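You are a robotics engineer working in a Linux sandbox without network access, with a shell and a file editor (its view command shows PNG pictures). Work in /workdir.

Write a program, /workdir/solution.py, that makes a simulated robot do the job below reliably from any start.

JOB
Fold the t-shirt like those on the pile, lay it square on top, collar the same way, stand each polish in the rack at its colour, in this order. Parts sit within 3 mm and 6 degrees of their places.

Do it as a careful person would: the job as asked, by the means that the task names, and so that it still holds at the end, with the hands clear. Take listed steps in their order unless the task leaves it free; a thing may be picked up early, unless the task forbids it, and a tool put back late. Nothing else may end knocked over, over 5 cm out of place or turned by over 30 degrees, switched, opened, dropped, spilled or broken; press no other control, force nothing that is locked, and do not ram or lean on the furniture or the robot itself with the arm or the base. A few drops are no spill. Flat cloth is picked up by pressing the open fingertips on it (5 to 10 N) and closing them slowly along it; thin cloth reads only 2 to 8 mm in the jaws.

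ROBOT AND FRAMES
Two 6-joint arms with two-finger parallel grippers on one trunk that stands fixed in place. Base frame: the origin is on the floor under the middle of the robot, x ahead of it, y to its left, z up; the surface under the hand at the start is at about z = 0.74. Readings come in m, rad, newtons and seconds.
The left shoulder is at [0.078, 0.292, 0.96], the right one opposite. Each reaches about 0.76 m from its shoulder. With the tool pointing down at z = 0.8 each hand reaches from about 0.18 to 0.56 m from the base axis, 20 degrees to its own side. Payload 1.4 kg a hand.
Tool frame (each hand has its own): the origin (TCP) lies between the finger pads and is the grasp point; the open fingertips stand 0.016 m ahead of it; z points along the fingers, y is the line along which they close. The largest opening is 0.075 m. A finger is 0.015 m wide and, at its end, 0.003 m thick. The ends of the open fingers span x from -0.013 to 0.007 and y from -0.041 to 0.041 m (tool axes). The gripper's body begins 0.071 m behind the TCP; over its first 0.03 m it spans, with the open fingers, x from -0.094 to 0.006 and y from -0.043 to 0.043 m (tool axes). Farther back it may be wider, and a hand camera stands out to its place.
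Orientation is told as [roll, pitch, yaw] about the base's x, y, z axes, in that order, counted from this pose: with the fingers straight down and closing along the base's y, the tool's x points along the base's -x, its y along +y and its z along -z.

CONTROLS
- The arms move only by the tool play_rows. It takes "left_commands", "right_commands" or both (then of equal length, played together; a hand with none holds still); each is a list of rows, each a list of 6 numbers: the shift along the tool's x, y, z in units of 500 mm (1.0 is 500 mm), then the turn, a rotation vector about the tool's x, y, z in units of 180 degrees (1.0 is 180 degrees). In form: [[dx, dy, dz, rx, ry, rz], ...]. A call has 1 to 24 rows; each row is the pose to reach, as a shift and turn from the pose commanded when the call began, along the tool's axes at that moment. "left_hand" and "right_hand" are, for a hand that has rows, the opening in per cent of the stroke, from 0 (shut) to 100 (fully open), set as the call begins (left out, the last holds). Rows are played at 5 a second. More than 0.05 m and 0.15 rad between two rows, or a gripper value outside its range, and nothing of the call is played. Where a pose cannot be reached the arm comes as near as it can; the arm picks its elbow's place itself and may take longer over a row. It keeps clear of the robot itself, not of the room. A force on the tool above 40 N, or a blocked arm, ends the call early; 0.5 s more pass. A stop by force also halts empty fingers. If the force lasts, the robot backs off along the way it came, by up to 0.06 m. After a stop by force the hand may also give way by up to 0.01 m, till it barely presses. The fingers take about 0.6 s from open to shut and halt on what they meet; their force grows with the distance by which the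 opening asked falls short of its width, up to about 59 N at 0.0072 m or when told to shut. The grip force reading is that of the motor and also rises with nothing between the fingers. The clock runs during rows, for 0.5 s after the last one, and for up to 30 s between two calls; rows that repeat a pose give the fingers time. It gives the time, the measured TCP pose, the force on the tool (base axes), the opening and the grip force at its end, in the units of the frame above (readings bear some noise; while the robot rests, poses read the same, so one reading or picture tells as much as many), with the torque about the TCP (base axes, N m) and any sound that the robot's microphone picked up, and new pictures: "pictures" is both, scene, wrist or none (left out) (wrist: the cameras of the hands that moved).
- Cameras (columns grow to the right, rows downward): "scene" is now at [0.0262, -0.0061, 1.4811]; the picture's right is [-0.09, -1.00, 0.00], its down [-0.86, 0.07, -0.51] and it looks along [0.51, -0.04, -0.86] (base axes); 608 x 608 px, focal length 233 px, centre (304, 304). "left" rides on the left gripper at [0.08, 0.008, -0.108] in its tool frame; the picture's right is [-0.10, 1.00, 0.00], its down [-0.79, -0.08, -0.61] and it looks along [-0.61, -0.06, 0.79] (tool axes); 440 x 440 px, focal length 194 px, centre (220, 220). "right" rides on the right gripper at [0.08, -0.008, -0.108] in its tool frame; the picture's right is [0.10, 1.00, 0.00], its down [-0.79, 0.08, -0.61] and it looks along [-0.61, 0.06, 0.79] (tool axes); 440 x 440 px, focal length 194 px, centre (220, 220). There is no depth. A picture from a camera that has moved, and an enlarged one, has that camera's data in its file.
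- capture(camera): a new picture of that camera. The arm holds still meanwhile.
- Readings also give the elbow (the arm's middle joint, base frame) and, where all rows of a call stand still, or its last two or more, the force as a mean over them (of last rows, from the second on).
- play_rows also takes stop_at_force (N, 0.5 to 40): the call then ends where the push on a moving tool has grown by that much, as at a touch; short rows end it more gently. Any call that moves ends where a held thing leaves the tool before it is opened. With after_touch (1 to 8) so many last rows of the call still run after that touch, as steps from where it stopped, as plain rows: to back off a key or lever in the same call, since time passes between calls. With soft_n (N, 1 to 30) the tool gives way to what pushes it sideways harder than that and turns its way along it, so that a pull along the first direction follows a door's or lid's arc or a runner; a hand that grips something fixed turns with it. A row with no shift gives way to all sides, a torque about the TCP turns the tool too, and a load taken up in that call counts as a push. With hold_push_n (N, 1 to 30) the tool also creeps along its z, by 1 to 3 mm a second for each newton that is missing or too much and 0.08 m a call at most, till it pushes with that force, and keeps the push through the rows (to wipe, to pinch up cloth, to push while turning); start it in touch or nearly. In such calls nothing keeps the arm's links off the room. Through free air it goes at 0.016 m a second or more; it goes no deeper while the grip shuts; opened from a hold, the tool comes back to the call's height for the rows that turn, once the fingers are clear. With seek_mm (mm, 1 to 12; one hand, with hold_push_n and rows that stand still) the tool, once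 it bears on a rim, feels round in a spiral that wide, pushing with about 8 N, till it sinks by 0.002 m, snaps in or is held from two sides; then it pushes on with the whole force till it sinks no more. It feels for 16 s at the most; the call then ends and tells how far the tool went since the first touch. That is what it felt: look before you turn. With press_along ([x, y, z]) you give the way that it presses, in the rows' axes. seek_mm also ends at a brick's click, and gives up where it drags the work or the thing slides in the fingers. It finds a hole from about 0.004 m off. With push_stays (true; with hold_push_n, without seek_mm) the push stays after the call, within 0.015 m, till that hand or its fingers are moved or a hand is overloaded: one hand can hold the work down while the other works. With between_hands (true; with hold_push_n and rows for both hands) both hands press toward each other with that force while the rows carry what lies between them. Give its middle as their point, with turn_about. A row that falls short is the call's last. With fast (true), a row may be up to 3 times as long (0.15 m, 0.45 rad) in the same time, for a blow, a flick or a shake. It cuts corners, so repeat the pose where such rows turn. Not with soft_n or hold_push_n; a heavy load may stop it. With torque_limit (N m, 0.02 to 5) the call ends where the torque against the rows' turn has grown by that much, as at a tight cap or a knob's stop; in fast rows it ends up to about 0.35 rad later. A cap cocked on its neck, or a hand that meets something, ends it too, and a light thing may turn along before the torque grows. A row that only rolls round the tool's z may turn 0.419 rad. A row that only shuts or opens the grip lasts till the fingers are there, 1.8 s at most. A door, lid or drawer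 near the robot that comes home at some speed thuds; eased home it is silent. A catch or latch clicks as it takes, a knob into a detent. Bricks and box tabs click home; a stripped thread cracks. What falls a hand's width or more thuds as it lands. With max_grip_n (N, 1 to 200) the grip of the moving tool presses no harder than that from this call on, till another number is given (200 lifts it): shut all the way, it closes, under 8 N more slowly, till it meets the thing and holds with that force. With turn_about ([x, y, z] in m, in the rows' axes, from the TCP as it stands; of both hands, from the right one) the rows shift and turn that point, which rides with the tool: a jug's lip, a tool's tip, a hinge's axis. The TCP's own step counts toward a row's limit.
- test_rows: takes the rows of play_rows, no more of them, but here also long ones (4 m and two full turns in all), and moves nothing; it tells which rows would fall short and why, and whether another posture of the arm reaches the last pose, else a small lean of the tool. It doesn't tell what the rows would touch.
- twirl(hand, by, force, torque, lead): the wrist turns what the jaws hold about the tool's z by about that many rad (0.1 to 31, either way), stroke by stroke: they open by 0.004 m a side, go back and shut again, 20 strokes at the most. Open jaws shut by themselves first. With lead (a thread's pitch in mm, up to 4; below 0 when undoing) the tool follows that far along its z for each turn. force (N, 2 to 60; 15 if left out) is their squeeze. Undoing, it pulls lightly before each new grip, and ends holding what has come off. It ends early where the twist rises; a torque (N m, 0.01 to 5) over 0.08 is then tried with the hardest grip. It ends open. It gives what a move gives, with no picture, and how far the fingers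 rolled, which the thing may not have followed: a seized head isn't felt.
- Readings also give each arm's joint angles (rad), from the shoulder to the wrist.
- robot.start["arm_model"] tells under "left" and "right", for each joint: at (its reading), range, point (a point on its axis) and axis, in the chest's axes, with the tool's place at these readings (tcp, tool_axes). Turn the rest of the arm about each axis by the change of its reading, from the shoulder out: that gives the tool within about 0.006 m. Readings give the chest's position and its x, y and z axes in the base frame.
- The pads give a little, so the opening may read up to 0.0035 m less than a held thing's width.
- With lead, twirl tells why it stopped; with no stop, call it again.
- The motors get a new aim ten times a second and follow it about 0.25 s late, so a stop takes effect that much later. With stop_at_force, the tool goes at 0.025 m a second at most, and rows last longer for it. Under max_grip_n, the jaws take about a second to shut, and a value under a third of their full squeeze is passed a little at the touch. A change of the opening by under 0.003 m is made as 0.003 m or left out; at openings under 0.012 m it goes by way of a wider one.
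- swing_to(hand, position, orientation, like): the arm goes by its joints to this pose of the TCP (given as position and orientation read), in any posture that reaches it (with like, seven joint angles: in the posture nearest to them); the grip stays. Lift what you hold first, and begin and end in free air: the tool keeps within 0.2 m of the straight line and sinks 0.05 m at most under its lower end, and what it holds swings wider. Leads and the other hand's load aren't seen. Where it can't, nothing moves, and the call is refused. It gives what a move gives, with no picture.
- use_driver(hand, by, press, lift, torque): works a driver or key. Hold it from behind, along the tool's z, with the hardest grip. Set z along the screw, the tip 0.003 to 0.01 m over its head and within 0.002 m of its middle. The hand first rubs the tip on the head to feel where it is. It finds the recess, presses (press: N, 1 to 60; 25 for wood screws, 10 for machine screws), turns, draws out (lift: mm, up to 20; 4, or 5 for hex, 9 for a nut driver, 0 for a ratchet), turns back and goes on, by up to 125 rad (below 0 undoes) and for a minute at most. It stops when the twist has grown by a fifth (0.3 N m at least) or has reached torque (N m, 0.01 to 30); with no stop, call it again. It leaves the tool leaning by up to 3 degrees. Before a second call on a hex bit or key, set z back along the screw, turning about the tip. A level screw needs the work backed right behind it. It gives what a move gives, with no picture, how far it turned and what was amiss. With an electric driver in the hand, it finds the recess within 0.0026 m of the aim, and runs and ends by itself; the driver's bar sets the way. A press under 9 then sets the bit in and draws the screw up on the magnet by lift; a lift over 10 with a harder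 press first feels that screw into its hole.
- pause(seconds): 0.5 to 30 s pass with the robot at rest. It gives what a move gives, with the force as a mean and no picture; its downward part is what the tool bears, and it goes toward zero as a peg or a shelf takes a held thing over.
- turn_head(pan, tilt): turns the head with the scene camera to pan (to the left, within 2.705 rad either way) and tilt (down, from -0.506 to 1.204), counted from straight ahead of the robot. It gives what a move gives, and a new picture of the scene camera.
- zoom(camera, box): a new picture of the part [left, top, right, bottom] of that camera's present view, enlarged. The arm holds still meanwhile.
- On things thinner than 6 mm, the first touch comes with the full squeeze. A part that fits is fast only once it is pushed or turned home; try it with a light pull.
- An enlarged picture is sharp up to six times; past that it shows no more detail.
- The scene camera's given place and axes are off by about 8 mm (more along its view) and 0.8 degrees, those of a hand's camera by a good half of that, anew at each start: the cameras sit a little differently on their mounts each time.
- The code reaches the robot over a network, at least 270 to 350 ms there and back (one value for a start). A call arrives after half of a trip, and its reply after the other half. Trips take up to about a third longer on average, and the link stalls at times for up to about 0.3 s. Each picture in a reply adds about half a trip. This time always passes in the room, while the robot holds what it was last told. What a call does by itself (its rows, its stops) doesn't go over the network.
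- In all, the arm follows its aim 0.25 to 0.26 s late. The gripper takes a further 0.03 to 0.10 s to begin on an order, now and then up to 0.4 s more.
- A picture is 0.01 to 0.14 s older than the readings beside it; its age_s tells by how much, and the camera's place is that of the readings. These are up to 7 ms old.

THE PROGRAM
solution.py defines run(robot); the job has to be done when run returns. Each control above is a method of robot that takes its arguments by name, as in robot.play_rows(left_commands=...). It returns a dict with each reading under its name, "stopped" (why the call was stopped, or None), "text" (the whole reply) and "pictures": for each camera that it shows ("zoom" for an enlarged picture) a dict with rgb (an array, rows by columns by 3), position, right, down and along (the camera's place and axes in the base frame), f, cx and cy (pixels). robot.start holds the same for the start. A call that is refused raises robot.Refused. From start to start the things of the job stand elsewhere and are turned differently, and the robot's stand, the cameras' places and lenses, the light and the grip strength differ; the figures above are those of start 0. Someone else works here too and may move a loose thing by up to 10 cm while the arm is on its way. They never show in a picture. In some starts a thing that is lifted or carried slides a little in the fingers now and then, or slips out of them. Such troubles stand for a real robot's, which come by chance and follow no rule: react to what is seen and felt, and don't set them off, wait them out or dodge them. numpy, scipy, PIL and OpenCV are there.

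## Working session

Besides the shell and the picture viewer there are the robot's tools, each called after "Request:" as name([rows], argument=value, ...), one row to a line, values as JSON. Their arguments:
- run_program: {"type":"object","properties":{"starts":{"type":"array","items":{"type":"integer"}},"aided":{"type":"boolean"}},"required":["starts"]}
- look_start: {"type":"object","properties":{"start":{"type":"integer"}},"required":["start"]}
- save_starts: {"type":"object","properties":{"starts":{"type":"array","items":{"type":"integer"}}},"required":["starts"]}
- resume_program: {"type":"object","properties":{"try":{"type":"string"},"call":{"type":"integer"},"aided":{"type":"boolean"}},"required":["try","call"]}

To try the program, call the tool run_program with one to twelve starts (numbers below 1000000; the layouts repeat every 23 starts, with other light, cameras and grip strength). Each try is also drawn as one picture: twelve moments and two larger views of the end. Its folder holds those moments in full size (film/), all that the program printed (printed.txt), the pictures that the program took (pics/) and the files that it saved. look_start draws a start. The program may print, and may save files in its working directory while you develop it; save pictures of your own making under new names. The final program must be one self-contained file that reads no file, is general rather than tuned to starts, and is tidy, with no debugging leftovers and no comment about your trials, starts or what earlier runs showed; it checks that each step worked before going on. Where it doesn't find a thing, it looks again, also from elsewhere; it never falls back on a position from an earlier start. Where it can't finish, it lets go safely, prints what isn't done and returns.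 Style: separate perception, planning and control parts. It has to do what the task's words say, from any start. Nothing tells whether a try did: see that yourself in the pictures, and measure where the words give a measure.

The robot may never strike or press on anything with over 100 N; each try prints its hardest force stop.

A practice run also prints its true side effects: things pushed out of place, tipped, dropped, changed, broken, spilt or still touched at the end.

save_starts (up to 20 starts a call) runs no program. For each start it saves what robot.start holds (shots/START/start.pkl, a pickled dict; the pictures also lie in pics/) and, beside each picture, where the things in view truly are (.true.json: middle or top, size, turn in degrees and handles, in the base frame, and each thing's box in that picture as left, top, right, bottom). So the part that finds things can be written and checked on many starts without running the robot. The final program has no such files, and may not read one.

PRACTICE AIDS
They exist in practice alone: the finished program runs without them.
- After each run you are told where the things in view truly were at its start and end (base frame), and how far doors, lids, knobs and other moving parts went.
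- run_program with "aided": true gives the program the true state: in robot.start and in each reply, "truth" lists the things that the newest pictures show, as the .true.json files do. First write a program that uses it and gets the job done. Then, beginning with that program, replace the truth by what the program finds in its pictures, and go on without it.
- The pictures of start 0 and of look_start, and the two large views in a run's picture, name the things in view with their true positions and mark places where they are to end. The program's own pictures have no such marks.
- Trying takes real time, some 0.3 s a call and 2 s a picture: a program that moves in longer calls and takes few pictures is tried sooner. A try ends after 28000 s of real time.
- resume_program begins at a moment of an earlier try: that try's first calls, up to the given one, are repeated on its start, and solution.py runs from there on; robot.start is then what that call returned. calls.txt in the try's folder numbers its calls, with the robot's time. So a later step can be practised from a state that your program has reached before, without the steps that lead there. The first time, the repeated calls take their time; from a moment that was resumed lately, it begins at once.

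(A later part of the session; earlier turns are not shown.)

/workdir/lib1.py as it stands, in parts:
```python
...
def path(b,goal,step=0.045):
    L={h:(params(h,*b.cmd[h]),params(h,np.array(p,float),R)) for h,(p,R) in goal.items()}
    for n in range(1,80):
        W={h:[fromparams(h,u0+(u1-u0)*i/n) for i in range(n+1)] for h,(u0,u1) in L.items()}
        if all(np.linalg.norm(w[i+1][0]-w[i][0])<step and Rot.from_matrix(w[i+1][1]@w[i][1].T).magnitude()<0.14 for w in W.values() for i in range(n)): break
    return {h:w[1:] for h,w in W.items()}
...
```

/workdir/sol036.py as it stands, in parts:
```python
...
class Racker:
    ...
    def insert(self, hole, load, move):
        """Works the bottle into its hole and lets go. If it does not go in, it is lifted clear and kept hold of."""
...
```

```bash
cd /workdir && cat src/d_control.py src/e_job.py
```

```text
# ======================================================================================
# Control
# ======================================================================================
LONGEST_ROW, WIDEST_ROW, ROWS_A_CALL = 0.046, 0.14, 24


class Arms:
    """Moves the hands through true poses and keeps track of what they were last told."""

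    def __init__(self, robot):
        self.robot, self.reply = robot, robot.start
        self.models = {hand: Arm(hand) for hand in HANDS}
        self.told = {hand: self.reading(hand) for hand in HANDS}
        self.colours = {}

    def reading(self, hand):
        axes = Rotation.from_euler("xyz", self.reply[hand + "_orientation"]).as_matrix() @ TOOL_DOWN
        return np.array(self.reply[hand + "_position"]) + TIP * axes[:, 2], axes

    def pose(self, hand):
        return self.models[hand].true(self.reading(hand))

    def aim(self, hand):
        return self.models[hand].true(self.told[hand])

    def gap(self, hand):
        return self.reply[hand + "_finger_gap"]

    def squeeze(self, hand):
        return self.reply[hand + "_finger_force"]

    def rows(self, hand, readings):
        start, frame = backed(self.told[hand], TIP)
        return [np.r_[frame.T @ (backed(reading, TIP)[0] - start) / 0.5,
                      Rotation.from_matrix(frame.T @ reading[1]).as_rotvec() / np.pi].tolist() for reading in readings]

    def play(self, readings, opening=None, **options):
        """One call, with one row for each pose as the arms read it. Tells whether it ran to its end."""
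        for hand in readings:
            options[hand + "_commands"] = self.rows(hand, readings[hand])
            if opening is not None:
                options[hand + "_hand"] = float(np.clip(100 * opening / FULL_OPENING, 0, 100))
        self.reply = self.robot.play_rows(**options)
        done = not self.reply["stopped"] and "out of reach" not in self.reply["text"]
        if not done:
            self.reply = self.robot.pause(seconds=1.0)
        for hand in readings:
            self.told[hand] = readings[hand][-1] if done else self.reading(hand)
        return done

    def between(self, way, step):
        """Fills in a way of poses for one hand or two, so that no row is too long."""
        rows = {hand: [self.told[hand]] for hand in way}
        for poses in zip(*way.values()):
            goals = {hand: self.models[hand].reading(pose) for hand, pose in zip(way, poses)}
            legs = {hand: (goals[hand][0] - rows[hand][-1][0], turn_between(rows[hand][-1][1], goals[hand][1]))
                    for hand in way}
            count = int(np.ceil(max(1e-6, *(max(length(shift) / step, length(turn) / WIDEST_ROW,
                                                (length(shift) + TIP * length(turn)) / 0.0495)
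                                            for shift, turn in legs.values()))))
            for hand, (shift, turn) in legs.items():
                place, axes = rows[hand][-1]
                rows[hand] += [(place + shift * i / count, turned(axes, turn * i / count)) for i in range(1, count + 1)]
        return {hand: rows[hand][1:] for hand in way}

    def follow(self, way, step=LONGEST_ROW, opening=None, pictures=None, **options):
        """Goes straight from pose to pose. Tells whether it got to the last one."""
        rows = self.between(way, step)
        count = len(next(iter(rows.values())))
        for first in range(0, count, ROWS_A_CALL):
            if pictures and first + ROWS_A_CALL >= count:
                options["pictures"] = pictures
            part = {hand: rows[hand][first:first + ROWS_A_CALL] for hand in rows}
            if not self.play(part, opening if first == 0 else None, **options):
                return False
        return True

    def swing(self, starts, goals):
        """The way from starts to goals on which the arms turn about their upright axes. It begins and ends gently."""
        waists = {hand: self.models[hand].waist for hand in goals}
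        ends = {hand: (posture(waists[hand], *starts[hand]), posture(waists[hand], *goals[hand])) for hand in goals}

        def way(shares):
            return {hand: [pose_of(waists[hand], start + (end - start) * share) for share in shares]
                    for hand, (start, end) in ends.items()}

        pace = max(max(length(a[0] - b[0]) / LONGEST_ROW, length(turn_between(a[1], b[1])) / WIDEST_ROW)
                   for poses in way(np.linspace(0, 1, 9)).values() for a, b in zip(poses, poses[1:]))
        rising = np.minimum(np.arange(1, int(8.5 * pace) + 5), 4)
        speeds = np.minimum(rising, rising[::-1])
        return way(speeds.cumsum() / speeds.sum())

    def travel(self, *legs, opening=None):
        """Swings through free air to one set of poses after the other; if two hands get stuck, one at a time."""
        def go(legs):
            starts = {hand: self.aim(hand) for hand in legs[0]}
            ways = [self.swing(*pair) for pair in zip([starts, *legs], legs)]
            return self.follow({hand: sum((way[hand] for way in ways), []) for hand in starts}, opening=opening)

        for _ in range(3):
            if go(legs):
                return
            for hand in legs[0]:
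                go([{hand: legs[0][hand]}])
        raise Trouble("an arm could not get to where it was sent")

    def stay(self, hands, rows=1, opening=None, **options):
        return self.play({hand: [self.told[hand]] * rows for hand in hands}, opening, **options)

    def settle(self, hand, pose):
        """Goes slowly to a pose. Gives by how much it had to aim sideways of it for the soft arm to get there."""
        self.follow({hand: [pose] * 3}, 0.006)
        off = (pose[0] - self.pose(hand)[0]) * (1, 1, 0)
        if not 0.0015 < length(off) < 0.008:
            return np.zeros(3)
        self.follow({hand: [(pose[0] + off, pose[1])] * 3})
        return off

    def press(self, poses, force):
        """Brings the fingertips down on whatever lies at poses and bears on it with force (N)."""
        return self.follow({hand: [raised(pose, 0.005), raised(pose, -0.006)] + [self.models[hand].pressing(pose, -force * UP)] * 4
                            for hand, pose in poses.items()}, step=0.02)

    def shove(self, hand, poses, lift):
        """Pushes through poses a few at a time, and varies the lift of its aim so that the fingertips keep their
        height. Gives the last pose that it got to: it stops where they catch on the table or climb on the load."""
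        for last in [*range(0, len(poses) - 1, 3), len(poses) - 1]:
            part = poses[max(0, (last - 1) // 3 * 3 + 1):last + 1]
            if not self.follow({hand: [raised(pose, lift) for pose in part]}, 0.017):
                return max(0, last - 2)
            short = poses[last][0] - self.pose(hand)[0]
            log('SHORT', (1000 * short).round(1), round(1000 * lift, 1))  #DBG
            if short[2] < -0.009:
                return last
            lift = np.clip(lift + 0.6 * short[2], -0.008, 0.008)
        onward = normalised((poses[-1][0] - poses[-2][0]) * (1, 1, 0))
        if short @ onward > 0.004:
            self.follow({hand: [raised((poses[-1][0] + min(short @ onward, 0.015) * onward, poses[-1][1]), lift)]})
        return last

    def level_with(self, hand, height):
        """The pose straight over or under the hand at a height over the table."""
        place, axes = self.aim(hand)
        return self.models[hand].nearest(at_height(place[:2], TABLE + height), axes, 0.49)

    def rise(self, hands, height):
        self.travel({hand: self.level_with(hand, height) for hand in hands})

    def look(self, hand, pose=None):
        """A picture from the hand's camera, taken at a pose or where the hand is."""
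        if pose:
            self.travel({hand: pose})
        self.stay([hand], pictures="wrist")
        return self.view(hand, self.reply["pictures"][hand])

    def close_up(self, hand, point, reach):
        """An enlarged picture from the hand's camera of what is within reach of a point."""
        view = self.view(hand, self.reply["pictures"][hand])
        half = int(np.clip(view.focal * reach / length(point - view.position), 30, 220))
        column, row = np.clip(view.pixels(point), half, view.rgb.shape[0] - half).astype(int).tolist()
        reply = self.robot.zoom(camera=hand, box=[column - half, row - half, column + half, row + half])
        return self.view(hand, reply["pictures"]["zoom"])

    def view(self, hand, data):
        picture = Picture(data, self.colours[hand])
        return picture.corrected(self.models[hand].camera_error(self.reading(hand), picture.position))

    def park(self, *hands):
        self.travel({hand: self.models[hand].nearest(*PARKED[hand]) for hand in hands})

    def withdraw(self):
        """Sets down whatever the hands hold, lets go of it and takes them out of the way."""
        holding = [hand for hand in HANDS if self.squeeze(hand) > 5 and self.gap(hand) > 0.0008]
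        if holding:
            with contextlib.suppress(Trouble, self.robot.Refused):
                self.follow({hand: [self.level_with(hand, 0.036)] for hand in holding}, 0.015)
            self.stay(holding, 3, opening=0.028)
        for hand in HANDS:
            with contextlib.suppress(Trouble, self.robot.Refused):
                self.rise([hand], max(0.17, self.pose(hand)[0][2] - TABLE))
                self.park(hand)


class Head:
    """Takes pictures of the table with the head camera."""
    DIRECTIONS = ((-0.15, 1.05), (0.2, 0.95), (-0.5, 0.95))

    def __init__(self, robot):
        self.robot = robot
        self.colour = self.error = self.whole = None

    def face_table(self):
        self.turn(*self.DIRECTIONS[0])

    def turn(self, pan, tilt):
        data = self.robot.turn_head(pan=pan, tilt=tilt)["pictures"]["scene"]
        self.colour = table_colour(data)
        self.error = head_camera_error(Picture(data, self.colour))
        self.whole = Picture(data, self.colour).corrected(self.error)

    def look(self, middle, reach):
        """An enlarged picture of the table within reach of a place."""
        pixels = self.whole.pixels(at_height(np.asarray(middle) + reach * unit(np.arange(0, 360, 30)), TABLE + 0.02))
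        size = self.whole.rgb.shape[0]
        half = int(min(np.ptp(pixels, axis=0).max(), size) / 2)
        column, row = np.clip((pixels.min(0) + pixels.max(0)) / 2, half, size - half).astype(int).tolist()
        reply = self.robot.zoom(camera="scene", box=[column - half, row - half, column + half, row + half])
        return Picture(reply["pictures"]["zoom"], self.colour).corrected(self.error)

    def looks(self, middle, reach):
        """Pictures of a place with the head turned this way and that, for as long as they are asked for."""
        yield self.look(middle, reach)
        for direction in self.DIRECTIONS[::-1]:
            self.turn(*direction)
            yield self.look(middle, reach + 0.04)


# ======================================================================================
# The job
# ======================================================================================
class Folder:
    """Folds the shirt onto the pile."""
    PRESS, LAYER = 8, 0.0016

    def __init__(self, arms, head):
        self.arms, self.head = arms, head
        self.shirt = self.half = self.mark = self.pile = self.home = None
        self.loaded = False

    def find_shirt(self):
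        """Measures the flat shirt, and gives the picture that shows it."""
        middle = (0.5, -0.14)
        for picture in self.head.looks(middle, 0.42):
            for garment in find_garments(picture, middle, (0.36, 0.4), CLOTH_TOP)[:1]:
                self.shirt = Shirt(picture, garment)
                log('SHIRT', self.shirt.frame, self.shirt.width, self.shirt.length)  #DBG
                if abs(self.shirt.length - 2 * PILE_LENGTH) < 0.06:
                    return picture
        raise Trouble("no flat shirt is in sight")

    def calibrate_arm(self, hand, target):
        """Learns an arm's errors by looking at the flat shirt with its camera. Tells whether its views agree."""
        shots = []
        for place, heading, tilt, towards in CALIBRATION_VIEWS[hand]:
            self.arms.travel({hand: self.arms.models[hand].nearest(place, attitude(heading, tilt * unit(towards)))})
            self.arms.stay([hand], pictures="wrist")
            shots.append((self.arms.reading(hand), self.arms.reply["pictures"][hand]))
        self.arms.park(hand)
        colour = table_colour(shots[0][1])
        model, agreement = calibrated(hand, [(reading, Picture(data, colour)) for reading, data in shots], target)
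        log('CAL', hand, agreement, np.degrees(model.error[:6]).round(1), (1000 * model.error[6:]).round())  #DBG
        self.arms.models[hand], self.arms.colours[hand] = model, colour
        return agreement > 0.45

    def calibrate(self):
        picture = self.find_shirt()
        for _ in range(3):
            target, before = Target(picture, self.shirt), self.shirt.frame
            agreed = all([self.calibrate_arm(hand, target) for hand in HANDS])
            picture = self.find_shirt()
            if agreed and self.shirt.frame.near(before, 0.005, 1.5):
                return
        raise Trouble("the hands' cameras do not agree with the head's")

    def hover(self, fold, points):
        """Brings the open fingers to just over the cloth. If cloth has left these points meanwhile, they go back."""
        poses = fold.pinch()
        above = {hand: self.arms.models[hand].nearest(*raised(pose, 0.1)) for hand, pose in poses.items()}
        self.arms.travel(above, {hand: raised(pose, 0.025) for hand, pose in poses.items()}, opening=fold.OPENING)
        if not has_moved(self.head.look(points[:, :2].mean(0), 0.38), points):
            return True
        self.arms.travel(above)
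        self.arms.park(*HANDS)
        return False

    def layers(self, hand):
        """How many layers of cloth a hand has pinched up, judged by its gap as that would be at a full squeeze."""
        return (self.arms.gap(hand) - 0.00003 * (58 - self.arms.squeeze(hand))) / self.LAYER

    def pinch(self, fold, wanted, needed):
        """Pinches the cloth up with both hands; a hand that has fewer layers than wanted tries again."""
        hands = HANDS
        for attempt in range(3):
            poses = {hand: fold.pinch()[hand] for hand in hands}
            if attempt:
                self.arms.stay(hands, 2, opening=0.028)
                self.arms.follow({hand: [raised(self.arms.pose(hand), 0.025)] for hand in hands})
                self.arms.follow({hand: [raised(poses[hand], 0.025)] * 3 for hand in hands}, opening=fold.OPENING)
            self.arms.press(poses, self.PRESS + 2 * attempt)
            log('PRESSED', {h: (1000 * (self.arms.pose(h)[0] - poses[h][0])).round() for h in poses})  #DBG
            self.arms.stay(hands, opening=0.0, max_grip_n=7)
            self.arms.stay(hands, opening=0.0, max_grip_n=200)
            self.arms.stay(hands, 2)
            log('LAYERS', {h: round(self.layers(h), 2) for h in HANDS})  #DBG
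            hands = [hand for hand in HANDS if self.layers(hand) < wanted]
            if not hands or attempt == 2:
                break
            fold.vary(hands)
        if any(self.layers(hand) < needed for hand in HANDS):
            raise Trouble("the shirt could not be pinched up")

    def lay_down(self, fold, step):
        """Lifts the pinched shirt, lays it down and lets go."""
        lifted = self.arms.follow(fold.lift(), 0.04) and self.arms.stay(HANDS, 3)
        held = all(self.arms.gap(hand) > 0.0008 for hand in HANDS)
        log('HANGS', lifted, {h: round(self.layers(h), 2) for h in HANDS})  #DBG
        if isinstance(fold, SideFold): self.head.look((0.45, -0.4), 0.5)  #DBG
        self.arms.follow(fold.lay(), step)
        self.arms.stay(HANDS, 2, opening=0.028)
        if not self.arms.follow(fold.leave(), 0.03):
            self.arms.rise(HANDS, 0.17)
        if not held:
            raise Trouble("the shirt slipped out of the fingers")

    def fold_in_half(self):
        for _ in range(3):
            self.find_shirt()
            fold = HalfFold(self.arms.models, self.shirt, HALF_FOLD_PLACE)
            if self.hover(fold, self.shirt.points):
                break
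        else:
            raise Trouble("the shirt does not stay in its place")
        self.pinch(fold, 1.4, 0.6)
        self.lay_down(fold, 0.04)
        self.find_half()

    def find_half(self):
        """Measures the half-folded shirt and checks it."""
        self.arms.park(*HANDS)
        middle = HALF_FOLD_PLACE.origin
        for picture in self.head.looks(middle, 0.36):
            snap(picture, 'a_half', HALF_FOLD_PLACE, 0.748, 0.3)  #DBG
            for garment in find_garments(picture, middle, (0.36, 0.3), HalfFolded.TOP)[:1]:
                self.half = HalfFolded(picture, garment, self.shirt)
                log('HALF', self.half.frame, self.half.likeness, self.half.length)  #DBG
                if self.half.likeness > 0.6 and abs(self.half.length - PILE_LENGTH) < 0.05:
                    return
        raise Trouble("the shirt does not lie folded in half")

    def search_pile(self):
        """Looks for the pile all over its side of the table."""
        self.arms.park("right")
        middle = Frame((0.45, -0.5), 0)
        for picture in self.head.looks(middle.origin, 0.36):
            pile = self.mark.find(picture, middle, 0.2, 180)
            log('SEARCH', pile, self.mark.likeness)  #DBG
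            if pile:
                return pile
        raise Trouble("the pile is not in sight")

    def view_pile(self, place):
        return self.arms.look("right", view_of(self.arms.models["right"], place, 0.33, 100))

    def find_pile(self, expected):
        """Looks down on the pile with the right hand's camera."""
        for _ in range(3):
            picture = self.view_pile(expected.to_base(self.mark.offset))
            pile = self.mark.find(picture, expected, 0.07, 36)
            log('PILE', pile, 'expected', expected, self.mark.likeness)  #DBG
            if pile and length(pile.origin - expected.origin) < 0.05:
                return pile
            expected = pile or self.search_pile()
        return expected

    def push(self, push):
        """One push at the pile. Gives where that should have left it."""
        model, start, reached = self.arms.models["right"], raised(push.clear[0], push.lift), 0
        self.arms.travel({"right": model.nearest(*raised(start, 0.11))}, {"right": raised(start, 0.018)},
                         opening=push.opening)
        self.arms.follow({"right": [start]}, 0.0065)
        if self.arms.pose("right")[0][2] < start[0][2] + 0.012:
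            reached = self.arms.shove("right", push.poses, push.lift)
            RECORD[-1][3]['push'] = push.poses, push.opening, self.pile.row, self.plan  #DBG
            self.arms.follow({"right": [model.nearest(*raised(push.clear[reached], 0.008))]}, 0.018)
        log('REACHED', reached, len(push.poses) - 1)  #DBG
        self.arms.rise(["right"], 0.13)
        return push.outcomes[reached]

    def slide_pile(self, berth):
        """Pushes the pile into a berth. Gives how far off it ends, as a share of the leeway."""
        keep_out = None if self.loaded else self.half.frame.moved(-PILE_LENGTH / 2 - 0.01)
        pusher = Pusher(self.arms.models["right"], self.loaded, self.shirt.frame.origin[0] - 0.03, keep_out)
        for _ in range(9):
            push = berth.miss(self.pile.row) >= 1 and pusher.next_push(self.pile, berth)
            if not push:
                break
            log('PLAN', *pusher.last_plan); self.plan = pusher.last_plan  #DBG
            self.pile = self.find_pile(self.push(push))
            pusher.learn(push, self.pile)
        return berth.miss(self.pile.row)

    def fetch_pile(self):
        self.mark = PileMark(self.shirt.pattern, PILE_TOP - 0.003, PILE_PRINT)
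        self.home = self.pile = self.find_pile(self.search_pile())
        if self.slide_pile(Berth(PILE_STAGE, STAGE_LEEWAY)) > 1.5:
            raise Trouble("the pile did not get to where both hands reach it")

    def fold_onto_pile(self):
        for attempt in range(3):
            if attempt:
                self.pile = self.find_pile(self.pile)
            self.find_half()
            fold = SideFold(self.arms.models, self.half, self.pile)
            if self.hover(fold, np.r_[self.half.points, pile_points(self.pile)]):
                break
        else:
            raise Trouble("the shirt or the pile does not stay in its place")
        self.pinch(fold, 2.5, 1.4)
        self.loaded = True
        self.lay_down(fold, 0.03)
        self.arms.park("left")
        self.inspect()

    def inspect(self):
        """Checks the folded shirt, and learns where its print lies on the pile."""
        expected = self.pile.to_base(PILE_PRINT)
        picture = self.view_pile(expected)
        keep('laid', self, picture, pile=self.pile.row, truth=self.arms.reply.get('truth')); snap(picture, 'c_laid', self.pile, 0.795, 0.2)  #DBG
        place = (find_emblems(picture, expected, 0.12, LAID_TOP) + [self.pile.origin])[0]
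        pattern = print_pattern(picture, Frame(place, self.pile.angle), LAID_TOP)
        self.mark = PileMark(pattern, LAID_TOP, self.pile.to_local(place))
        if not lies_neatly(picture, self.pile, self.shirt):
            raise Trouble("the shirt does not lie neatly on the pile")

    def return_pile(self):
        if self.home is None:
            return
        miss = self.slide_pile(Berth(self.home, HOME_LEEWAY))
        self.arms.park("right")
        snap(self.head.look(self.pile.origin, 0.23), 'd_end', self.pile, 0.795, 0.2)  #DBG
        if miss > 2:
            raise Trouble("the pile did not get back to its place")
```

```bash
cd /workdir && cat src/e_polish.py src/e_run.py src/dbg.py keys.py fake.py
```

```text
class Racker:
    """Moves the polishes with the left hand. Each is known by the number of its hole."""
    SQUEEZE, SHIRT_REACH = 40, 0.18

    def __init__(self, arms, head):
        self.arms, self.head = arms, head
        self.rack = self.colours = self.reacher = None
        self.feet, self.seated, self.levels = {}, set(), []

    def views(self):
        """Pictures of the polishes' side of the table, the head's and then the hand's, while they are asked for."""
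        self.arms.park("left")
        yield from self.head.looks(POLISH_AREA[0].origin, 0.36)
        for place, heading in POLISH_VIEWS:
            yield self.arms.look("left", self.arms.models["left"].nearest(place, attitude(heading)))

    def take_stock(self, picture, rack):
        if self.colours is None:
            self.colours = rack.colours
        self.rack, self.reacher = rack, Reacher(self.arms.models["left"], rack)
        self.feet = bottles_by_colour(picture, rack, self.colours)
        if len(self.feet) == len(HOLES):
            self.seated = {hole for hole in self.seated if rack.covers(self.feet[hole])}
        self.feet.update({hole: rack.seats[hole] for hole in self.seated})
        log('SURVEY', self.rack.frame, self.rack.likeness, self.seated, {int(h): f.round(3) for h, f in self.feet.items()})  #DBG

    def survey(self):
        """Finds the rack and the bottles. It looks on till all are in the rack or one is seen that is not."""
        found = False
        for picture in self.views():
            rack = Rack(picture, self.rack and self.rack.frame)
            if rack.likeness > 0.45:
                self.take_stock(picture, rack)
                found = True
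                if len(self.seated) == len(HOLES) or len(self.feet) > len(self.seated):
                    break
        if not found:
            raise Trouble("the rack is not in sight")

    def others(self, hole):
        return [foot for other, foot in self.feet.items() if other != hole]

    def holding(self):
        return 0.01 < self.arms.gap("left") < 0.018

    def see_bottle(self, guess, reaches):
        """A picture from the hand's camera, a bottle's pose within reach of a guess, and the share of it that was found."""
        picture = self.arms.look("left")
        bottle, _ = fit_bottle(picture, guess, reaches)
        close_up = self.arms.close_up("left", bottle[0] + 0.022 * UP, 0.035)
        keep('see', self, picture, close=close_up, guess=guess, first=bottle, reaches=reaches, tool=self.arms.pose('left'), truth=self.arms.reply.get('truth'))  #DBG
        return picture, *refit_bottle(close_up, bottle)

    def take(self, hole, move):
        """Picks a bottle up by its cap. Gives how it sits in the hand, or None if it was not there."""
        foot = self.feet[hole]
        pose = Reacher.pose(foot, move.pick, move.lean)
        self.arms.travel({"left": raised(pose, Reacher.CARRY)}, {"left": raised(pose, 0.04)}, opening=Reacher.OPENING)
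        _, bottle, share = self.see_bottle((foot, np.eye(3)), (0.022, 0.022, 0))
        log('PRE', hole, (1000 * (bottle[0] - foot)).round(1), round(share, 2))  #DBG
        if share > 0.55:
            pose = Reacher.pose(bottle[0] + Reacher.GRIP_HEIGHT * (bottle[1][:, 2] - UP), move.pick, move.lean)
            self.arms.follow({"left": [raised(pose, 0.02), raised(pose, -0.001)]}, 0.012)
            self.arms.stay(["left"], opening=0.0, max_grip_n=self.SQUEEZE)
        load = Load(self.arms.pose("left"), bottle)
        if not self.holding():
            self.arms.stay(["left"], opening=Reacher.OPENING)
        self.arms.follow({"left": [raised(pose, Reacher.CARRY)]}, 0.02)
        return load if self.holding() else None

    def bring(self, load, move, height):
        """Carries the bottle till it hangs at a height over its goal. Gives the tool's axes there."""
        pose = load.hand(move.goal, Reacher.pose(move.goal, move.put, move.lean)[1])
        self.arms.travel({"left": raised(pose, Reacher.CARRY)}, {"left": raised(pose, height)})
        return pose[1]

    def sight(self, load):
        """A picture from the hand's camera, and how the bottle sits in the hand now."""
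        picture, bottle, share = self.see_bottle(load.bottle(self.arms.pose("left")), (0.012, 0.012, 0.012))
        log('HELD', round(share, 2), 'moved', (1000 * (bottle[0] - load.bottle(self.arms.pose('left'))[0])).round(1), 'tilt', np.degrees(bottle[1][:2, 2]).round(1))  #DBG
        return picture, Load(self.arms.pose("left"), bottle) if share > 0.4 else load

    def let_go(self):
        here = self.arms.pose("left")
        self.arms.follow({"left": [raised(here, -0.004)] * 2})
        self.arms.stay(["left"], 2, opening=Reacher.RELEASE)
        self.arms.follow({"left": [raised(here, 0.03), raised(here, Reacher.CARRY)]}, 0.016)

    def set_down(self, load, move):
        """Stands the bottle on the table."""
        axes = self.bring(load, move, 0.02)
        _, load = self.sight(load)
        pose = load.hand(move.goal, load.upright(axes))
        self.arms.follow({"left": [pose] + [self.reacher.arm.pressing(pose, -1.5 * UP, move.goal)] * 2}, 0.006)
        log('SET', (1000 * (load.bottle(self.arms.pose('left'))[0] - move.goal)).round(1))  #DBG
        self.let_go()

    def sight_rack(self, picture, hole, load):
        """The rack's pose as the hand's camera sees it, or None. Its level is best known from when it was empty."""
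        hand = self.arms.pose("left")
        guess = flat_pose(self.rack.frame, np.median(self.levels or [RACK_TOP]))
        rack, share = fit_rack(picture, guess, hiding(hand, [load.bottle(hand)[0]] + self.others(hole)),
                               0.0015 if self.levels else 0.0075)
        log('SIGHT', hole, 'rack', (1000 * (rack[0] - guess[0])).round(1), round(share, 2)); SHOTS[-1].update(rack_pose=rack, hole=hole)  #DBG
        if share > 0.7:
            self.levels.append(rack[0][2])
        return rack if share > 0.5 else None

    def work_in(self, load, rim, axes, direction):
        """One try at the hole. Tells whether the bottle is in."""
        def depth_after(poses):
            self.arms.follow({"left": [(place + off / 2, turn) for place, turn in poses]})
            o = load.bottle(self.arms.pose('left'))[0] - rim; log('STAGE', len(poses), (1000 * np.r_[Frame((0, 0), direction).to_local(o), o[2]]).round(1))  #DBG
            return rim[2] - load.bottle(self.arms.pose("left"))[0][2]

        scoop = load.scoop(self.reacher.arm, rim, axes, direction)
        off = self.arms.settle("left", scoop.above)
        if depth_after(scoop.gentle) < 0.004 and depth_after(scoop.harder) < 0.002:
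            return False
        return depth_after(scoop.righting) > 0.006 and self.holding()

    def insert(self, hole, load, move):
        """Works the bottle into its hole and lets go. If it does not go in, it is lifted clear and kept hold of."""
        axes = self.bring(load, move, 0.032)
        for swerve in (0, 0, 40, -40):
            if not self.holding():
                break
            picture, load = self.sight(load)
            rack, axes = self.sight_rack(picture, hole, load), load.upright(axes)
            if rack is None:
                break
            rim = rim_of(rack, hole)
            if self.work_in(load, rim, axes, move.put + 180 + swerve):
                log('TRY IN')  #DBG
                self.let_go()
                self.seated.add(hole)
                return
            log('TRY RIM')  #DBG
            self.arms.follow({"left": [raised(self.arms.pose("left"), 0.014), load.hand(rim + 0.022 * UP, axes)]}, 0.008)
        self.arms.follow({"left": [load.hand(move.goal + Reacher.CARRY * UP, axes)]}, 0.02)

    def put_back(self, hole, load, move):
        """Stands a bottle that did not go in on the table again."""
        self.survey()
        spot = self.reacher.free_spot(move.goal, self.others(hole))
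        self.set_down(load, move._replace(goal=spot, put=self.reacher.arm.bearing(spot)))

    def move_aside(self, hole):
        """Takes a bottle to a free spot. Tells whether there was a way."""
        spot = self.reacher.free_spot(self.feet[hole], self.others(hole))
        move = self.reacher.move(self.feet[hole], spot, self.others(hole))
        log('ASIDE', hole, move)  #DBG
        load = move and self.take(hole, move)
        if load:
            self.set_down(load, move)
        return bool(move)

    def clear_the_way(self):
        """Stands aside the bottles that the shirt would sweep over."""
        for _ in range(2 * len(HOLES)):
            self.survey()
            near = [hole for hole, foot in self.feet.items() if foot[1] < self.SHIRT_REACH and not self.rack.covers(foot)]
            if not any(self.move_aside(hole) for hole in sorted(near, key=lambda hole: self.feet[hole][0])):
                return

    def fill(self):
        """Fills the rack from its far side on."""
        tries = collections.Counter()
        while True:
            self.survey()
            waiting = [hole for hole in self.feet if hole not in self.seated and tries[hole] < 3]
            if not waiting:
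                break
            waiting.sort(key=lambda hole: -length(self.rack.seats[hole] - self.reacher.arm.waist))
            moves = ((hole, self.reacher.move(self.feet[hole], self.rack.seats[hole], self.others(hole))) for hole in waiting)
            hole, move = next((pair for pair in moves if pair[1]), (min(waiting, key=tries.__getitem__), None))
            log('MOVE', hole, move)  #DBG
            tries[hole] += 1
            if move is None:
                self.move_aside(hole)
            elif load := self.take(hole, move):
                self.insert(hole, load, move)
                if self.holding():
                    self.put_back(hole, load, move)
        if len(self.seated) < len(HOLES):
            raise Trouble(f"only {len(self.seated)} of {len(HOLES)} polishes stand in the rack")


def attempt(arms, goal, *steps):
    """Does steps in order and tells whether all of them worked. If one fails, the hands let go and leave."""
    try:
        for step in steps:
            step()
    except (Trouble, arms.robot.Refused) as trouble:
        log(traceback.format_exc())  #DBG
        print(f"Not done: {goal} ({trouble}).")
        arms.withdraw()
        return False
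    print(f"Done: {goal}.")
    return True


def run(robot):
    arms = Arms(robot)
    head = Head(robot)
    folder, racker = Folder(arms, head), Racker(arms, head)
    if not attempt(arms, "getting ready", lambda: arms.park(*HANDS), head.face_table, folder.calibrate):
        print("Not done: the shirt is not folded and the polishes are not in the rack.")
        return
    attempt(arms, "making room for the shirt", racker.clear_the_way)
    attempt(arms, "folding the shirt onto the pile", folder.fold_in_half, folder.fetch_pile, folder.fold_onto_pile)
    attempt(arms, "leaving the pile in its place", folder.return_pile)
    attempt(arms, "standing the polishes in the rack", racker.fill)


# ---------------------------------------------------------------- debugging wrapper (never in the final file)
import pickle, sys, traceback, time
np.set_printoptions(precision=4, suppress=True, linewidth=200)
def log(*a):
    with open('log.txt', 'a') as f: print(*a, file=f)
Frame.__repr__ = lambda s: f'F({s.origin[0]:.4f},{s.origin[1]:.4f},{s.angle:.1f})'
RECORD = []; LIMIT = [1e9]
_play = Arms.play
def play(s, poses, opening=None, **o):
    if s.reply['clock'] > LIMIT[0]: raise KeyboardInterrupt
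    done = _play(s, poses, opening, **o); r = s.reply
    f = sys._getframe(1)
    while f.f_code.co_name in ('follow', 'travel', 'stay', 'press', 'park', 'look', 'settle'): f = f.f_back
    tag = f'{f.f_code.co_name}:{f.f_lineno}'
    for h in poses:
        p, R = s.reading(h); cp, cR = poses[h][-1]
        log(f"{r['clock']:6.1f} {tag} {h[0]}{len(poses[h])} p", np.round(s.pose(h)[0], 3), 'err', np.round(1000 * (p - cp)).astype(int), 'rot', np.round(np.degrees(turn_between(cR, R))).astype(int),
            'F', np.round(r[h + '_ft_force']).astype(int), 'gap', round(1000 * r[h + '_finger_gap'], 1), round(r[h + '_finger_force']), r['stopped'] or '')
    std = ('clock', 'left_', 'right_', 'chest', 'head pan', 'left joints allow', 'right joints allow', 'truth', 'pictures', 'stops so far')
    extra = [l for l in r['text'].split('\n') if not l.startswith(std)]
    if extra: log('    TEXT', extra)
    if o.get('pictures'):
        for t in r.get('truth', []):
            if t['name'].startswith('folded') and f.f_code.co_name not in ('take', 'sight', 'stand'): log('   truth', t['centre'], t['yaw'] + 90)
        if f.f_code.co_name in ('view_pile', 'pat', 'edges'): log('   rel', rel(r.get('truth', [])))
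    RECORD.append((tag, {h: poses[h][-1] for h in poses}, {h: s.models[h].error for h in HANDS}, {k: v for k, v in r.items() if k not in ('text',)}))
    return done
Arms.play = play
LOOKS = []
_look = Head.look
def look(s, *a):
    z = s.robot.zoom
    class R:
        def zoom(self, **k):
            r = z(**k); self.r = r; return r
    real, s.robot = s.robot, R()
    try: p = _look(s, *a)
    finally: rr, s.robot = s.robot, real
    LOOKS.append((sys._getframe(1).f_code.co_name, rr.r['pictures']['zoom'], s.colour, s.error, rr.r.get('truth', []), rr.r.get('clock')))
    for t in rr.r.get('truth', []):
        if t['name'].startswith('folded'): log('   truth', t['centre'], t['yaw'] + 90)
    return p
Head.look = look
SHOTS = []
def plain(p): return dict(rgb=np.clip(p.rgb * 150, 0, 255).round().astype(np.uint8), position=p.position, right=p.axes[0], down=p.axes[1], along=p.axes[2], f=p.focal, cx=p.centre[0] + 0.5, cy=p.centre[1] + 0.5)
def keep(tag, job, picture, **more):
    SHOTS.append(dict(tag=tag, picture=plain(picture), hand=job.arms.pose('left'), clock=job.arms.reply['clock'], **{k: plain(v) if isinstance(v, Picture) else v for k, v in more.items()}))
def calibrate_left(arms, f):
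    target = Target(f.find_shirt(), f.shirt); hand = 'left'; shots = []
    for place, heading, tilt, towards in CALIBRATION_VIEWS[hand]:
        arms.travel({hand: arms.models[hand].nearest(place, attitude(heading, tilt * unit(towards)))})
        arms.stay([hand], pictures="wrist"); shots.append((arms.reading(hand), arms.reply["pictures"][hand]))
    colour = table_colour(shots[0][1])
    arms.models[hand], agreement = calibrated(hand, [(reading, Picture(data, colour)) for reading, data in shots], target); arms.colours[hand] = colour
def dump(**more):
    pickle.dump(dict(shots=SHOTS, record=RECORD, looks=LOOKS, **more), open('record.pkl', 'wb'))
def snap(picture, name, frame, z, reach):
    g = frame.to_base(np.stack(np.mgrid[reach:-reach:400j, reach:-reach:400j], -1))
    im = np.clip(np.nan_to_num(picture.colours(at_height(g, z))) * [230, 200, 160], 0, 255).astype(np.uint8).copy()
    for a in (-1, 1):
        for b in (-1, 1): cv2.circle(im, (int(200 - b * 0.1075 / reach * 200), int(200 - a * 0.122 / reach * 200)), 2, (255, 0, 0), -1)
    cv2.imwrite(name + '.png', im[..., ::-1])
def variant(robot, starts):
    for i, s in enumerate(starts):
        if abs(robot.start['left_position'][0] - KEYS[s][0]) + abs(robot.start['left_position'][1] - KEYS[s][1]) < 0.002: return i
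    return 0
def test(arms, way):
    r = arms.robot.test_rows(**{h + '_commands': arms.rows(h, way[h]) for h in way})
    return [l for l in r['text'].split('\n') if not l.startswith(('clock', 'left_', 'right_', 'chest', 'head pan', 'truth', 'pictures'))]
def rel(tr):
    sl = sorted([t for t in tr if t['name'].startswith('folded')], key=lambda t: t['centre'][2]); sh = [t for t in tr if t['name'] == 'green t-shirt']
    if not sl or not sh or sh[0]['centre'][2] < 0.76: return ''
    top = Frame(sl[-1]['centre'], sl[-1]['yaw'] + 90); sh = sh[0]
    f = lambda p: np.round(1000 * np.r_[top.to_local(p), p[2] - 0.782]).astype(int).tolist()
    return dict(c=f(sh['centre']), corners=sorted(f(p) for p in sh['corners']), neck=f(sh['neck']) if 'neck' in sh else None, top=round(1000 * (sh['top_z'] - 0.782)), open=sh['lies_open'])
def pat(f, fold):
    f.arms.stay(['right'], pictures='wrist')
    poses = fold.over_pile(0.075, 0.02)
    f.arms.follow(by_hand([fold.over_pile(0.075, h) for h in (0.11, 0.07)]), opening=0.04)
    f.arms.follow({h: [p] + [f.arms.models[h].pressing(p, -3 * UP)] * 3 for h, p in poses.items()}, 0.015)
    f.arms.follow(by_hand([fold.over_pile(0.075, h) for h in (0.03, 0.05, 0.08, 0.12)]), 0.025)
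def edges(f):
    for i, (a, l) in enumerate(((0.11, 0.1), (-0.125, -0.105))):
        picture = f.view_pile(f.pile.point(a, l)); keep('edge', f, picture, pile=f.pile.row, truth=f.arms.reply.get('truth')); snap(picture, f'e_edge{i}', f.pile, 0.79, 0.2)
import pickle,glob
K={int(f.split('/')[-2]):pickle.load(open(f,'rb'))['left_position'][:2] for f in glob.glob('/workdir/shots/*/start.pkl')}
print('KEYS='+repr(K))
"""kinematic dry run of solution.py: checks row limits and reach"""
import numpy as np, pickle, sys, os, traceback
from scipy.spatial.transform import Rotation as Rot
import lib1 as L, surv
class Fake:
    class Refused(Exception): pass
    def __init__(s,start):
        s.start=pickle.load(open(f'/workdir/shots/{start}/start.pkl','rb')); s.sv=surv.load()[start%23]
        s.p={h:(np.array(s.start[h+'_position']),L.rpy2R(s.start[h+'_orientation'])) for h in L.H}; s.t=0; s.gap={h:0.075 for h in L.H}
    def rep(s,**k):
        d={'clock':s.t,'stopped':None,'text':'clock','pictures':{h:s.start['pictures'][h] for h in L.H}}
        for h in L.H:
            p,R=s.p[h]; d[h+'_position']=p; d[h+'_orientation']=Rot.from_matrix(R@L.R0).as_euler('xyz'); d[h+'_ft_force']=[0,0,0]; d[h+'_wrist_torque']=[0,0,0]; d[h+'_finger_gap']=max(0.014 if h=='left' else 0.006,s.gap[h]); d[h+'_finger_force']=0
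        d.update(k); return d
    def pause(s,**k): return s.rep()
    def turn_head(s,**k): return s.rep(pictures=s.sv[0]['pictures'])
    def zoom(s,**k): return s.rep(pictures={'zoom':s.sv[3]['pictures']['zoom'] if k['camera']=='scene' and k['box'][2]<330 else s.sv[0]['pictures']['scene']})
    def play_rows(s,**k):
        for h in L.H:
            if h+'_commands' not in k: continue
            p0,Q=s.p[h]; prev=(p0,Q); n=len(k[h+'_commands']); assert 1<=n<=24
            if h+'_hand' in k: s.gap[h]=k[h+'_hand']*0.00075
            bad=[]
            for r in k[h+'_commands']:
                p=p0+Q@np.array(r[:3])*0.5; R=Q@Rot.from_rotvec(np.array(r[3:])*np.pi).as_matrix(); m=3 if k.get('fast') else 1
                assert np.linalg.norm(p-prev[0])<=0.05*m and Rot.from_matrix(R@prev[1].T).magnitude()<=0.15*m,'row too long'
                tp=p+L.TIP*R[:,2]; D,a,q1,q3,q4,q5,q6=j=L.joints(h,tp,R); cam=p+R@[0.08,0,-0.108]
                if D>0.512 or abs(q4)>1.5 or abs(q6)>2.04 or abs(q5)>1.5 or D<0.17 or cam[2]<0.765: bad.append((np.round(tp,3),np.round(j,2),round(cam[2],3)))
                prev=(p,R)
            if bad: print('  t',round(s.t,1),h,len(bad),bad[-1])
            s.p[h]=prev
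        s.t+=n*0.2+0.9; return s.rep()
if __name__=='__main__':
    os.chdir('/tmp'); sys.path.insert(0,'/workdir'); import solution as S
    S.calibrated=lambda h,v,t:(S.Arm(h),1.0)
    S.find_bottles0=S.find_bottles; S.fit_bottle=lambda p,pose,*a:(pose,0.9); S.fit_rack=lambda p,f,*a:(f,0.9); S.Folder.find_half=lambda s:(s.arms.park(*S.HANDS),setattr(s,'half',type('H',(),dict(frame=S.HALF_FOLD_PLACE,points=s.shirt.points,end_at=lambda l:0.07))))
    S.has_moved=lambda p,q:False; S.lies_neatly=lambda *a:True; S.Racker.clear_the_way=S.Racker.fill=lambda s:s.survey()
    S.Folder.find_pile=lambda s,e: (s.arms.look("right",S.view_of(s.arms.models["right"],e.origin,0.33,100)),e)[1]
    for st in map(int,sys.argv[1:]):
        open('log.txt','w'); f=Fake(st); print('start',st)
        try: S.run(f)
        except Exception: traceback.print_exc()
        print('  time',round(f.t))
```

```bash
cd /workdir && ls runs | tail -15 && ls runs/036_* | head -40 && cat runs/036_*3004*/printed.txt | head -40
```

```text
035_start4
035_start5
035_start9
036_start3000
036_start3001
036_start3002
036_start3003
036_start3004
036_start3005
036_start3006
036_start3007
036_start3008
036_start3009
036_start3010
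036_start3011
runs/036_start3000:
a_half.png
c_laid.png
calls.txt
d_end.png
film
film.png
log.txt
pics
printed.txt
record.pkl
solution.py

runs/036_start3001:
a_half.png
c_laid.png
calls.txt
d_end.png
film
film.png
log.txt
pics
printed.txt
record.pkl
solution.py

runs/036_start3002:
a_half.png
c_laid.png
calls.txt
d_end.png
film
film.png
log.txt
pics
printed.txt
record.pkl
solution.py

runs/036_start3003:
Done: getting ready.
Done: making room for the shirt.
Done: folding the shirt onto the pile.
Done: leaving the pile in its place.
Done: standing the polishes in the rack.
```

```bash
cd /workdir && cat ed.py mont.py t51.py; diff -r src src_036 | head -150
```

```text
def sub(path, old, new, count=1):
    s=open(path).read(); assert s.count(old)>=1, (path, old); open(path,'w').write(s.replace(old,new,count))
def between(path, a, b, new):
    s=open(path).read(); i=s.index(a); j=s.index(b,i); open(path,'w').write(s[:i]+new+s[j:])
import sys
from PIL import Image, ImageDraw
import os
def mont(files,out,cols=3,size=None):
    ims=[Image.open(f).convert('RGB') for f in files]
    if size: ims=[i.resize((size,int(size*i.height/i.width)),Image.LANCZOS) for i in ims]
    w=max(i.width for i in ims);h=max(i.height for i in ims)
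    rows=(len(ims)+cols-1)//cols
    M=Image.new('RGB',(w*min(cols,len(ims)),h*rows))
    for k,(i,f) in enumerate(zip(ims,files)):
        ImageDraw.Draw(i).text((3,3),f.replace('runs/','').replace('pics/',''),fill=(255,0,0))
        M.paste(i,(k%cols*w,k//cols*h))
    M.save(out)
if __name__=='__main__':
    mont(sys.argv[3:],'/workdir/m.png',int(sys.argv[1]),int(sys.argv[2]) or None)
import sys,glob,numpy as np,os,re,pickle,collections,time,importlib
os.chdir('/tmp'); sys.path.insert(0,'/workdir'); S=importlib.import_module(sys.argv[1]); S.log=lambda *a:None
homes={}
for d in glob.glob('/workdir/runs/03[146]_start*'):
    t=open(d+'/log.txt').read(); s=int(d.split('start')[1])%23
    homes[s]=(np.array(re.search(r'PILE F\((.*?)\)',t)[1].split(','),float),float(re.search(r'SHIRT F\(([-\d.]+)',t)[1])-0.03)
E_={(-3,1):([4,1],[-9.7,5.4],[6.3,-10.4],[5.5,4.7,1.8]),(87,0):([1.6,-4.5],[8.7,.4],[11,-7.6],[5,2.4,1.5]),(180,1):([2.6,-3],[17,0],[4.2,-2.2],[3,3,1.5])}
EL={(-3,1):([-6.3,-1.3],[3.8,7.2],[3.2,-6.6],[5.6,2,1.5]),(180,0):([-5,8],[0,5],[0,-6],[12,5,6]),(180,1):([10,6.8],[11.4,13.2],[.6,-5],[4.7,6.2,2]),(270,0):([1.7,2.7],[-1.5,0],[-6.3,-1.5],[3.5,4.7,2.7]),(270,1):([1,0],[-2,0],[-4.2,-.4],[7,7,2])}
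rng=np.random.default_rng(int(sys.argv[2]))
def do(pile,push,side,loaded):
    e=push.outcomes[-1]; F=S.Frame(pile.origin,pile.angle+side); a=1000*F.to_local(e.origin); t=S.wrap(e.angle-pile.angle); x=np.array([S.length(a)/100,t/30])
    k=(int(side),int(push.opening>0)); m=(EL if loaded else E_).get(k) or (E_ if loaded else EL).get(k) or ([-5,0],[0,0],[0,-3],[6,5,3])
    err=np.array(m[:3])@x+rng.normal(size=3)*m[3]*min(1,0.4+x[0])*1.2
    return S.Frame(F.to_base((a+err[:2])/1000),pile.angle+t+err[2])
def risk(pile,push,side,edge):
    st=push.clear[0]; tips=min((st[0]+st[1]@[0,y,0])[0] for y in (-push.opening/2,push.opening/2))
    body=np.array([pp[0]+pp[1]@[x,y,-0.1] for pp in push.poses+push.clear[:1] for x in (0.006,-0.094) for y in (-0.05,0.05)])
    return tips-edge,np.hypot(np.maximum(0,body[:,0]-0.159),np.maximum(0,abs(body[:,1])-0.431)).min()
def slide(pu,pile,berth,loaded,edge):
    sides=[]; worst=np.array([9.,9.])
    for n in range(9):
        if berth.miss(pile.row)<1: break
        push=pu.next_push(pile,berth)
        if push is None: sides.append('X'); break
        side=pu.last_plan[4]; sides.append(f'{int(side)}{"o" if push.opening else "c"}'); worst=np.minimum(worst,risk(pile,push,side,edge)); pile=do(pile,push,side,loaded)
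    return pile,sides,worst
arm=S.Arm('right'); tot=[]
for s in ([int(a) for a in sys.argv[3:]] or sorted(homes)):
    h,edge=homes[s]; home=S.Frame(h,h[2]); t0=time.time(); stage=S.Berth(S.PILE_STAGE,S.STAGE_LEEWAY); hb=S.Berth(home,S.HOME_LEEWAY)
    p,a,w1=slide(S.Pusher(arm,False,edge,S.Frame((0.508,-0.058),72).moved(-0.132)),home,stage,False,edge); m1=stage.miss(p.row)
    p,b,w2=slide(S.Pusher(arm,True,edge),p,hb,True,edge); tot.append((len(a),len(b)))
    print(s,h.round(2),round(edge,2),' '.join(a),f'({m1:.1f}) |',' '.join(b),f'({hb.miss(p.row):.1f})',(1000*np.minimum(w1,w2)).round(),round(time.time()-t0),flush=True)
print(np.mean(tot,0))
diff -r src/c_planning.py src_036/c_planning.py
129d128
<     BULGES = [LENS] + [(x, y, -0.1) for x in (-0.082, -0.006) for y in (-0.038, 0.038)]  # kept from the robot's plate
139,142c138
<         self.bulges = np.array([[(stance.offset + stance.axes @ point)[:2] for stance in self.stances]
<                                 for point in self.BULGES]).transpose(0, 2, 1)
<         self.opened = np.array([stance.opening > 0 for stance in self.stances])
<         self.sides = np.c_[self.SIDES, np.zeros(4)]  # with what each has come to cost
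---
>         self.lenses = np.array([(stance.offset + stance.axes @ LENS)[:2] for stance in self.stances]).T
178c174
<         side = self.sides[np.rint(direction / 90).astype(int) % 4]
---
>         side = self.SIDES[np.rint(direction / 90).astype(int) % 4]
189,212d184
<     @staticmethod
<     def straddled(side, offset):
<         """Where along a side open jaws stand to bear at an offset."""
<         return np.clip(offset, side[..., 2] + 0.03, side[..., 3] - 0.03)
< 
<     def usable(self, contact, normal):
<         """For each contact, which stances the arm can take there without meeting the robot's plate."""
<         out = contact - self.arm.waist[:2]
<         usable = self.reachable[np.clip(np.rint(100 * length(out) - 15), 0, 59).astype(int),
<                                 np.rint((normal - bearing(out)) / 5).astype(int) % 72]
<         near = np.nonzero((contact[:, 0] < 0.36) & usable.any(1))[0]
<         usable[near] &= ~at_plate(contact[near, :1] + unit(-normal[near]) @ self.bulges,
<                                   contact[near, 1:] + unit(90 - normal[near]) @ self.bulges, TABLE).any(0)
<         return usable
< 
<     def trespass(self, places, contact):
<         """How far the pile comes too near the table's edges, or it or the fingers the shirt."""
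<         worst = np.maximum(0, np.maximum(self.table_edge + 0.13 - places[:, 0], -0.625 - places[:, 1]))
<         if self.keep_out:
<             extent = abs(unit(places[:, 2] - self.keep_out.angle)) @ [PILE_LENGTH / 2, PILE_WIDTH / 2]
<             worst = np.maximum(worst, self.keep_out.to_local(places)[:, 0] + extent)
<             worst = np.maximum(worst, self.keep_out.to_local(contact)[:, 0] + 0.04)
<         return worst
< 
220c192
<         starts, ends, side, slant, offset, room = (part[possible] for part in (starts, ends, side, slant, offset, room))
---
>         starts, ends, side, slant, offset, room = (values[possible] for values in (starts, ends, side, slant, offset, room))
225,228c197,202
<             middle, _ = self.contact(places, side, self.straddled(side, offset), standoff)
<             usable = usable & np.where(self.opened, self.usable(middle, normal), self.usable(contact, normal))
<             past_edge = self.table_edge + 0.005 + FULL_OPENING / 2 * abs(unit(normal)[:, 1]) - middle[:, 0]
<             off_limits = np.maximum(off_limits, np.maximum(past_edge, self.trespass(places, contact) if share else 0))
---
>             out = contact - self.arm.waist[:2]
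>             usable = usable & self.reachable[np.clip(np.rint(100 * length(out) - 15), 0, 59).astype(int),
>                                              np.rint((normal - bearing(out)) / 5).astype(int) % 72]
>             usable &= ~at_plate(contact[:, :1] + unit(-normal) @ self.lenses,
>                                 contact[:, 1:] + unit(90 - normal) @ self.lenses, TABLE)
>             off_limits = np.maximum(off_limits, self.trespass(places, contact) if share else 0)
231c205
<                            + 0.08 * (slant / self.SLANT) ** 2 + 3 * np.maximum(0, 0.015 - room) + side[:, 4])
---
>                            + 0.08 * (slant / self.SLANT) ** 2 + 3 * np.maximum(0, 0.015 - room))
233a208,216
>     def trespass(self, places, contact):
>         """How far the pile comes too near the table's edges, or it or the fingers the shirt."""
>         worst = np.maximum(0, np.maximum(self.table_edge + 0.13 - places[:, 0], -0.625 - places[:, 1]))
>         if self.keep_out:
>             extent = abs(unit(places[:, 2] - self.keep_out.angle)) @ [PILE_LENGTH / 2, PILE_WIDTH / 2]
>             worst = np.maximum(worst, self.keep_out.to_local(places)[:, 0] + extent)
>             worst = np.maximum(worst, self.keep_out.to_local(contact)[:, 0] + 0.04)
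>         return worst
> 
252c235
<         """Where the first push of the cheapest plan of up to three leads, or None."""
---
>         """Where the first push of the cheapest plan of up to three leads."""
261c244,246
<         return place if cost < np.inf else None
---
>         if cost == np.inf:
>             raise Trouble("the pile cannot be pushed to where it is needed")
>         return place
264c249
<         """The next push, cut short if it is too long to be foreseen well, or None."""
---
>         """The next push, cut short if it is too long to be foreseen well."""
266,267d250
<         if there is None:
<             return None
274c257
<             offset = self.straddled(side, offset)
---
>             offset = np.clip(offset, side[2] + 0.03, side[3] - 0.03)
280,285d262
< 
<     def learn(self, push, pile):
<         """If a push has hardly moved the pile, other sides of it are preferred from now on."""
<         start, end = push.outcomes[0], push.outcomes[-1]
<         if length(pile.origin - start.origin) < 0.3 * length(end.origin - start.origin):
<             self.sides[self.sides[:, 0] == self.lines(start.row, end.row)[0][0], 4] += 0.15
diff -r src/e_job.py src_036/e_job.py
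169,170c169
<             push = berth.miss(self.pile.row) >= 1 and pusher.next_push(self.pile, berth)
<             if not push:
---
>             if berth.miss(self.pile.row) < 1:
171a171
>             push = pusher.next_push(self.pile, berth)
174d173
<             pusher.learn(push, self.pile)
```

```bash
cd /workdir && python3 mont.py 4 380 runs/036_start30{00,01,02,03,04,05,06,07,08,09,10,11}/c_laid.png; grep -h NEAT runs/036_*/log.txt; python3 - <<'E'
import sys
sys.path.insert(0,'.')
from t30 import U
E
sed -n 1,20p t30.py
```

```text
NEAT [-7. -0.] -3.4 [ 2. 12.]
NEAT [1. 2.] -0.9 [ 4. 10.]
NEAT [ 4. -2.] -2.8 [11. 15.]
NEAT [-7. -1.] -4.3 [13.  6.]
NEAT [-1. -0.] -0.7 [ 1. 19.]
NEAT [-5.  3.] -0.1 [ 5. 10.]
NEAT [5. 2.] 3.1 [-1.  6.]
NEAT [-3.  5.] -1.3 [ 1. 15.]
NEAT [-2.  6.] -1.8 [10.  6.]
NEAT [-3.  3.] -2.8 [ 7. 10.]
NEAT [-4.  6.] 0.4 [ 4. 10.]
NEAT [11. -1.] 0.7 [3. 7.]
import pickle,sys,numpy as np,json,glob
np.set_printoptions(suppress=True,linewidth=200)
class U(pickle.Unpickler):
    def find_class(s,m,n):
        try: return super().find_class(m,n)
        except Exception: return type(n,(),{'__init__':lambda s,*a:None,'__new__':lambda c,*a:object.__new__(c)})
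def rel(tr):
    sl=sorted([t for t in tr if t['name'].startswith('folded')],key=lambda t:t['centre'][2]); sh=[t for t in tr if t['name']=='green t-shirt']
    if not sl or not sh: return 'n/a'
    top=sl[-1]; sh=sh[0]; a=np.radians(top['yaw']+90); R=np.array([[np.cos(a),np.sin(a)],[-np.sin(a),np.cos(a)]])
    f=lambda p:np.round(1000*np.r_[R@(np.array(p[:2])-top['centre'][:2]),p[2]-0.782]).astype(int).tolist()
    return dict(c=f(sh['centre']),corners=[f(p) for p in sh['corners']],neck=f(sh['neck']),top=round(1000*(sh['top_z']-0.782)),open=sh['lies_open'])
if __name__=='__main__':
  for s in [1,4,5,7,11,12,15]:
    r=U(open(f'runs/023_start{s}/record.pkl','rb')).load()
    L=r['looks']
    for name,pic,col,err,tr,*c in L:
        if name in('return_pile',) or (name=='fold_onto_pile' and pic is [l for l in L if l[0]=='fold_onto_pile'][-1][1]):
            print(s,name[:4],rel(tr))
  for s in range(6):
```

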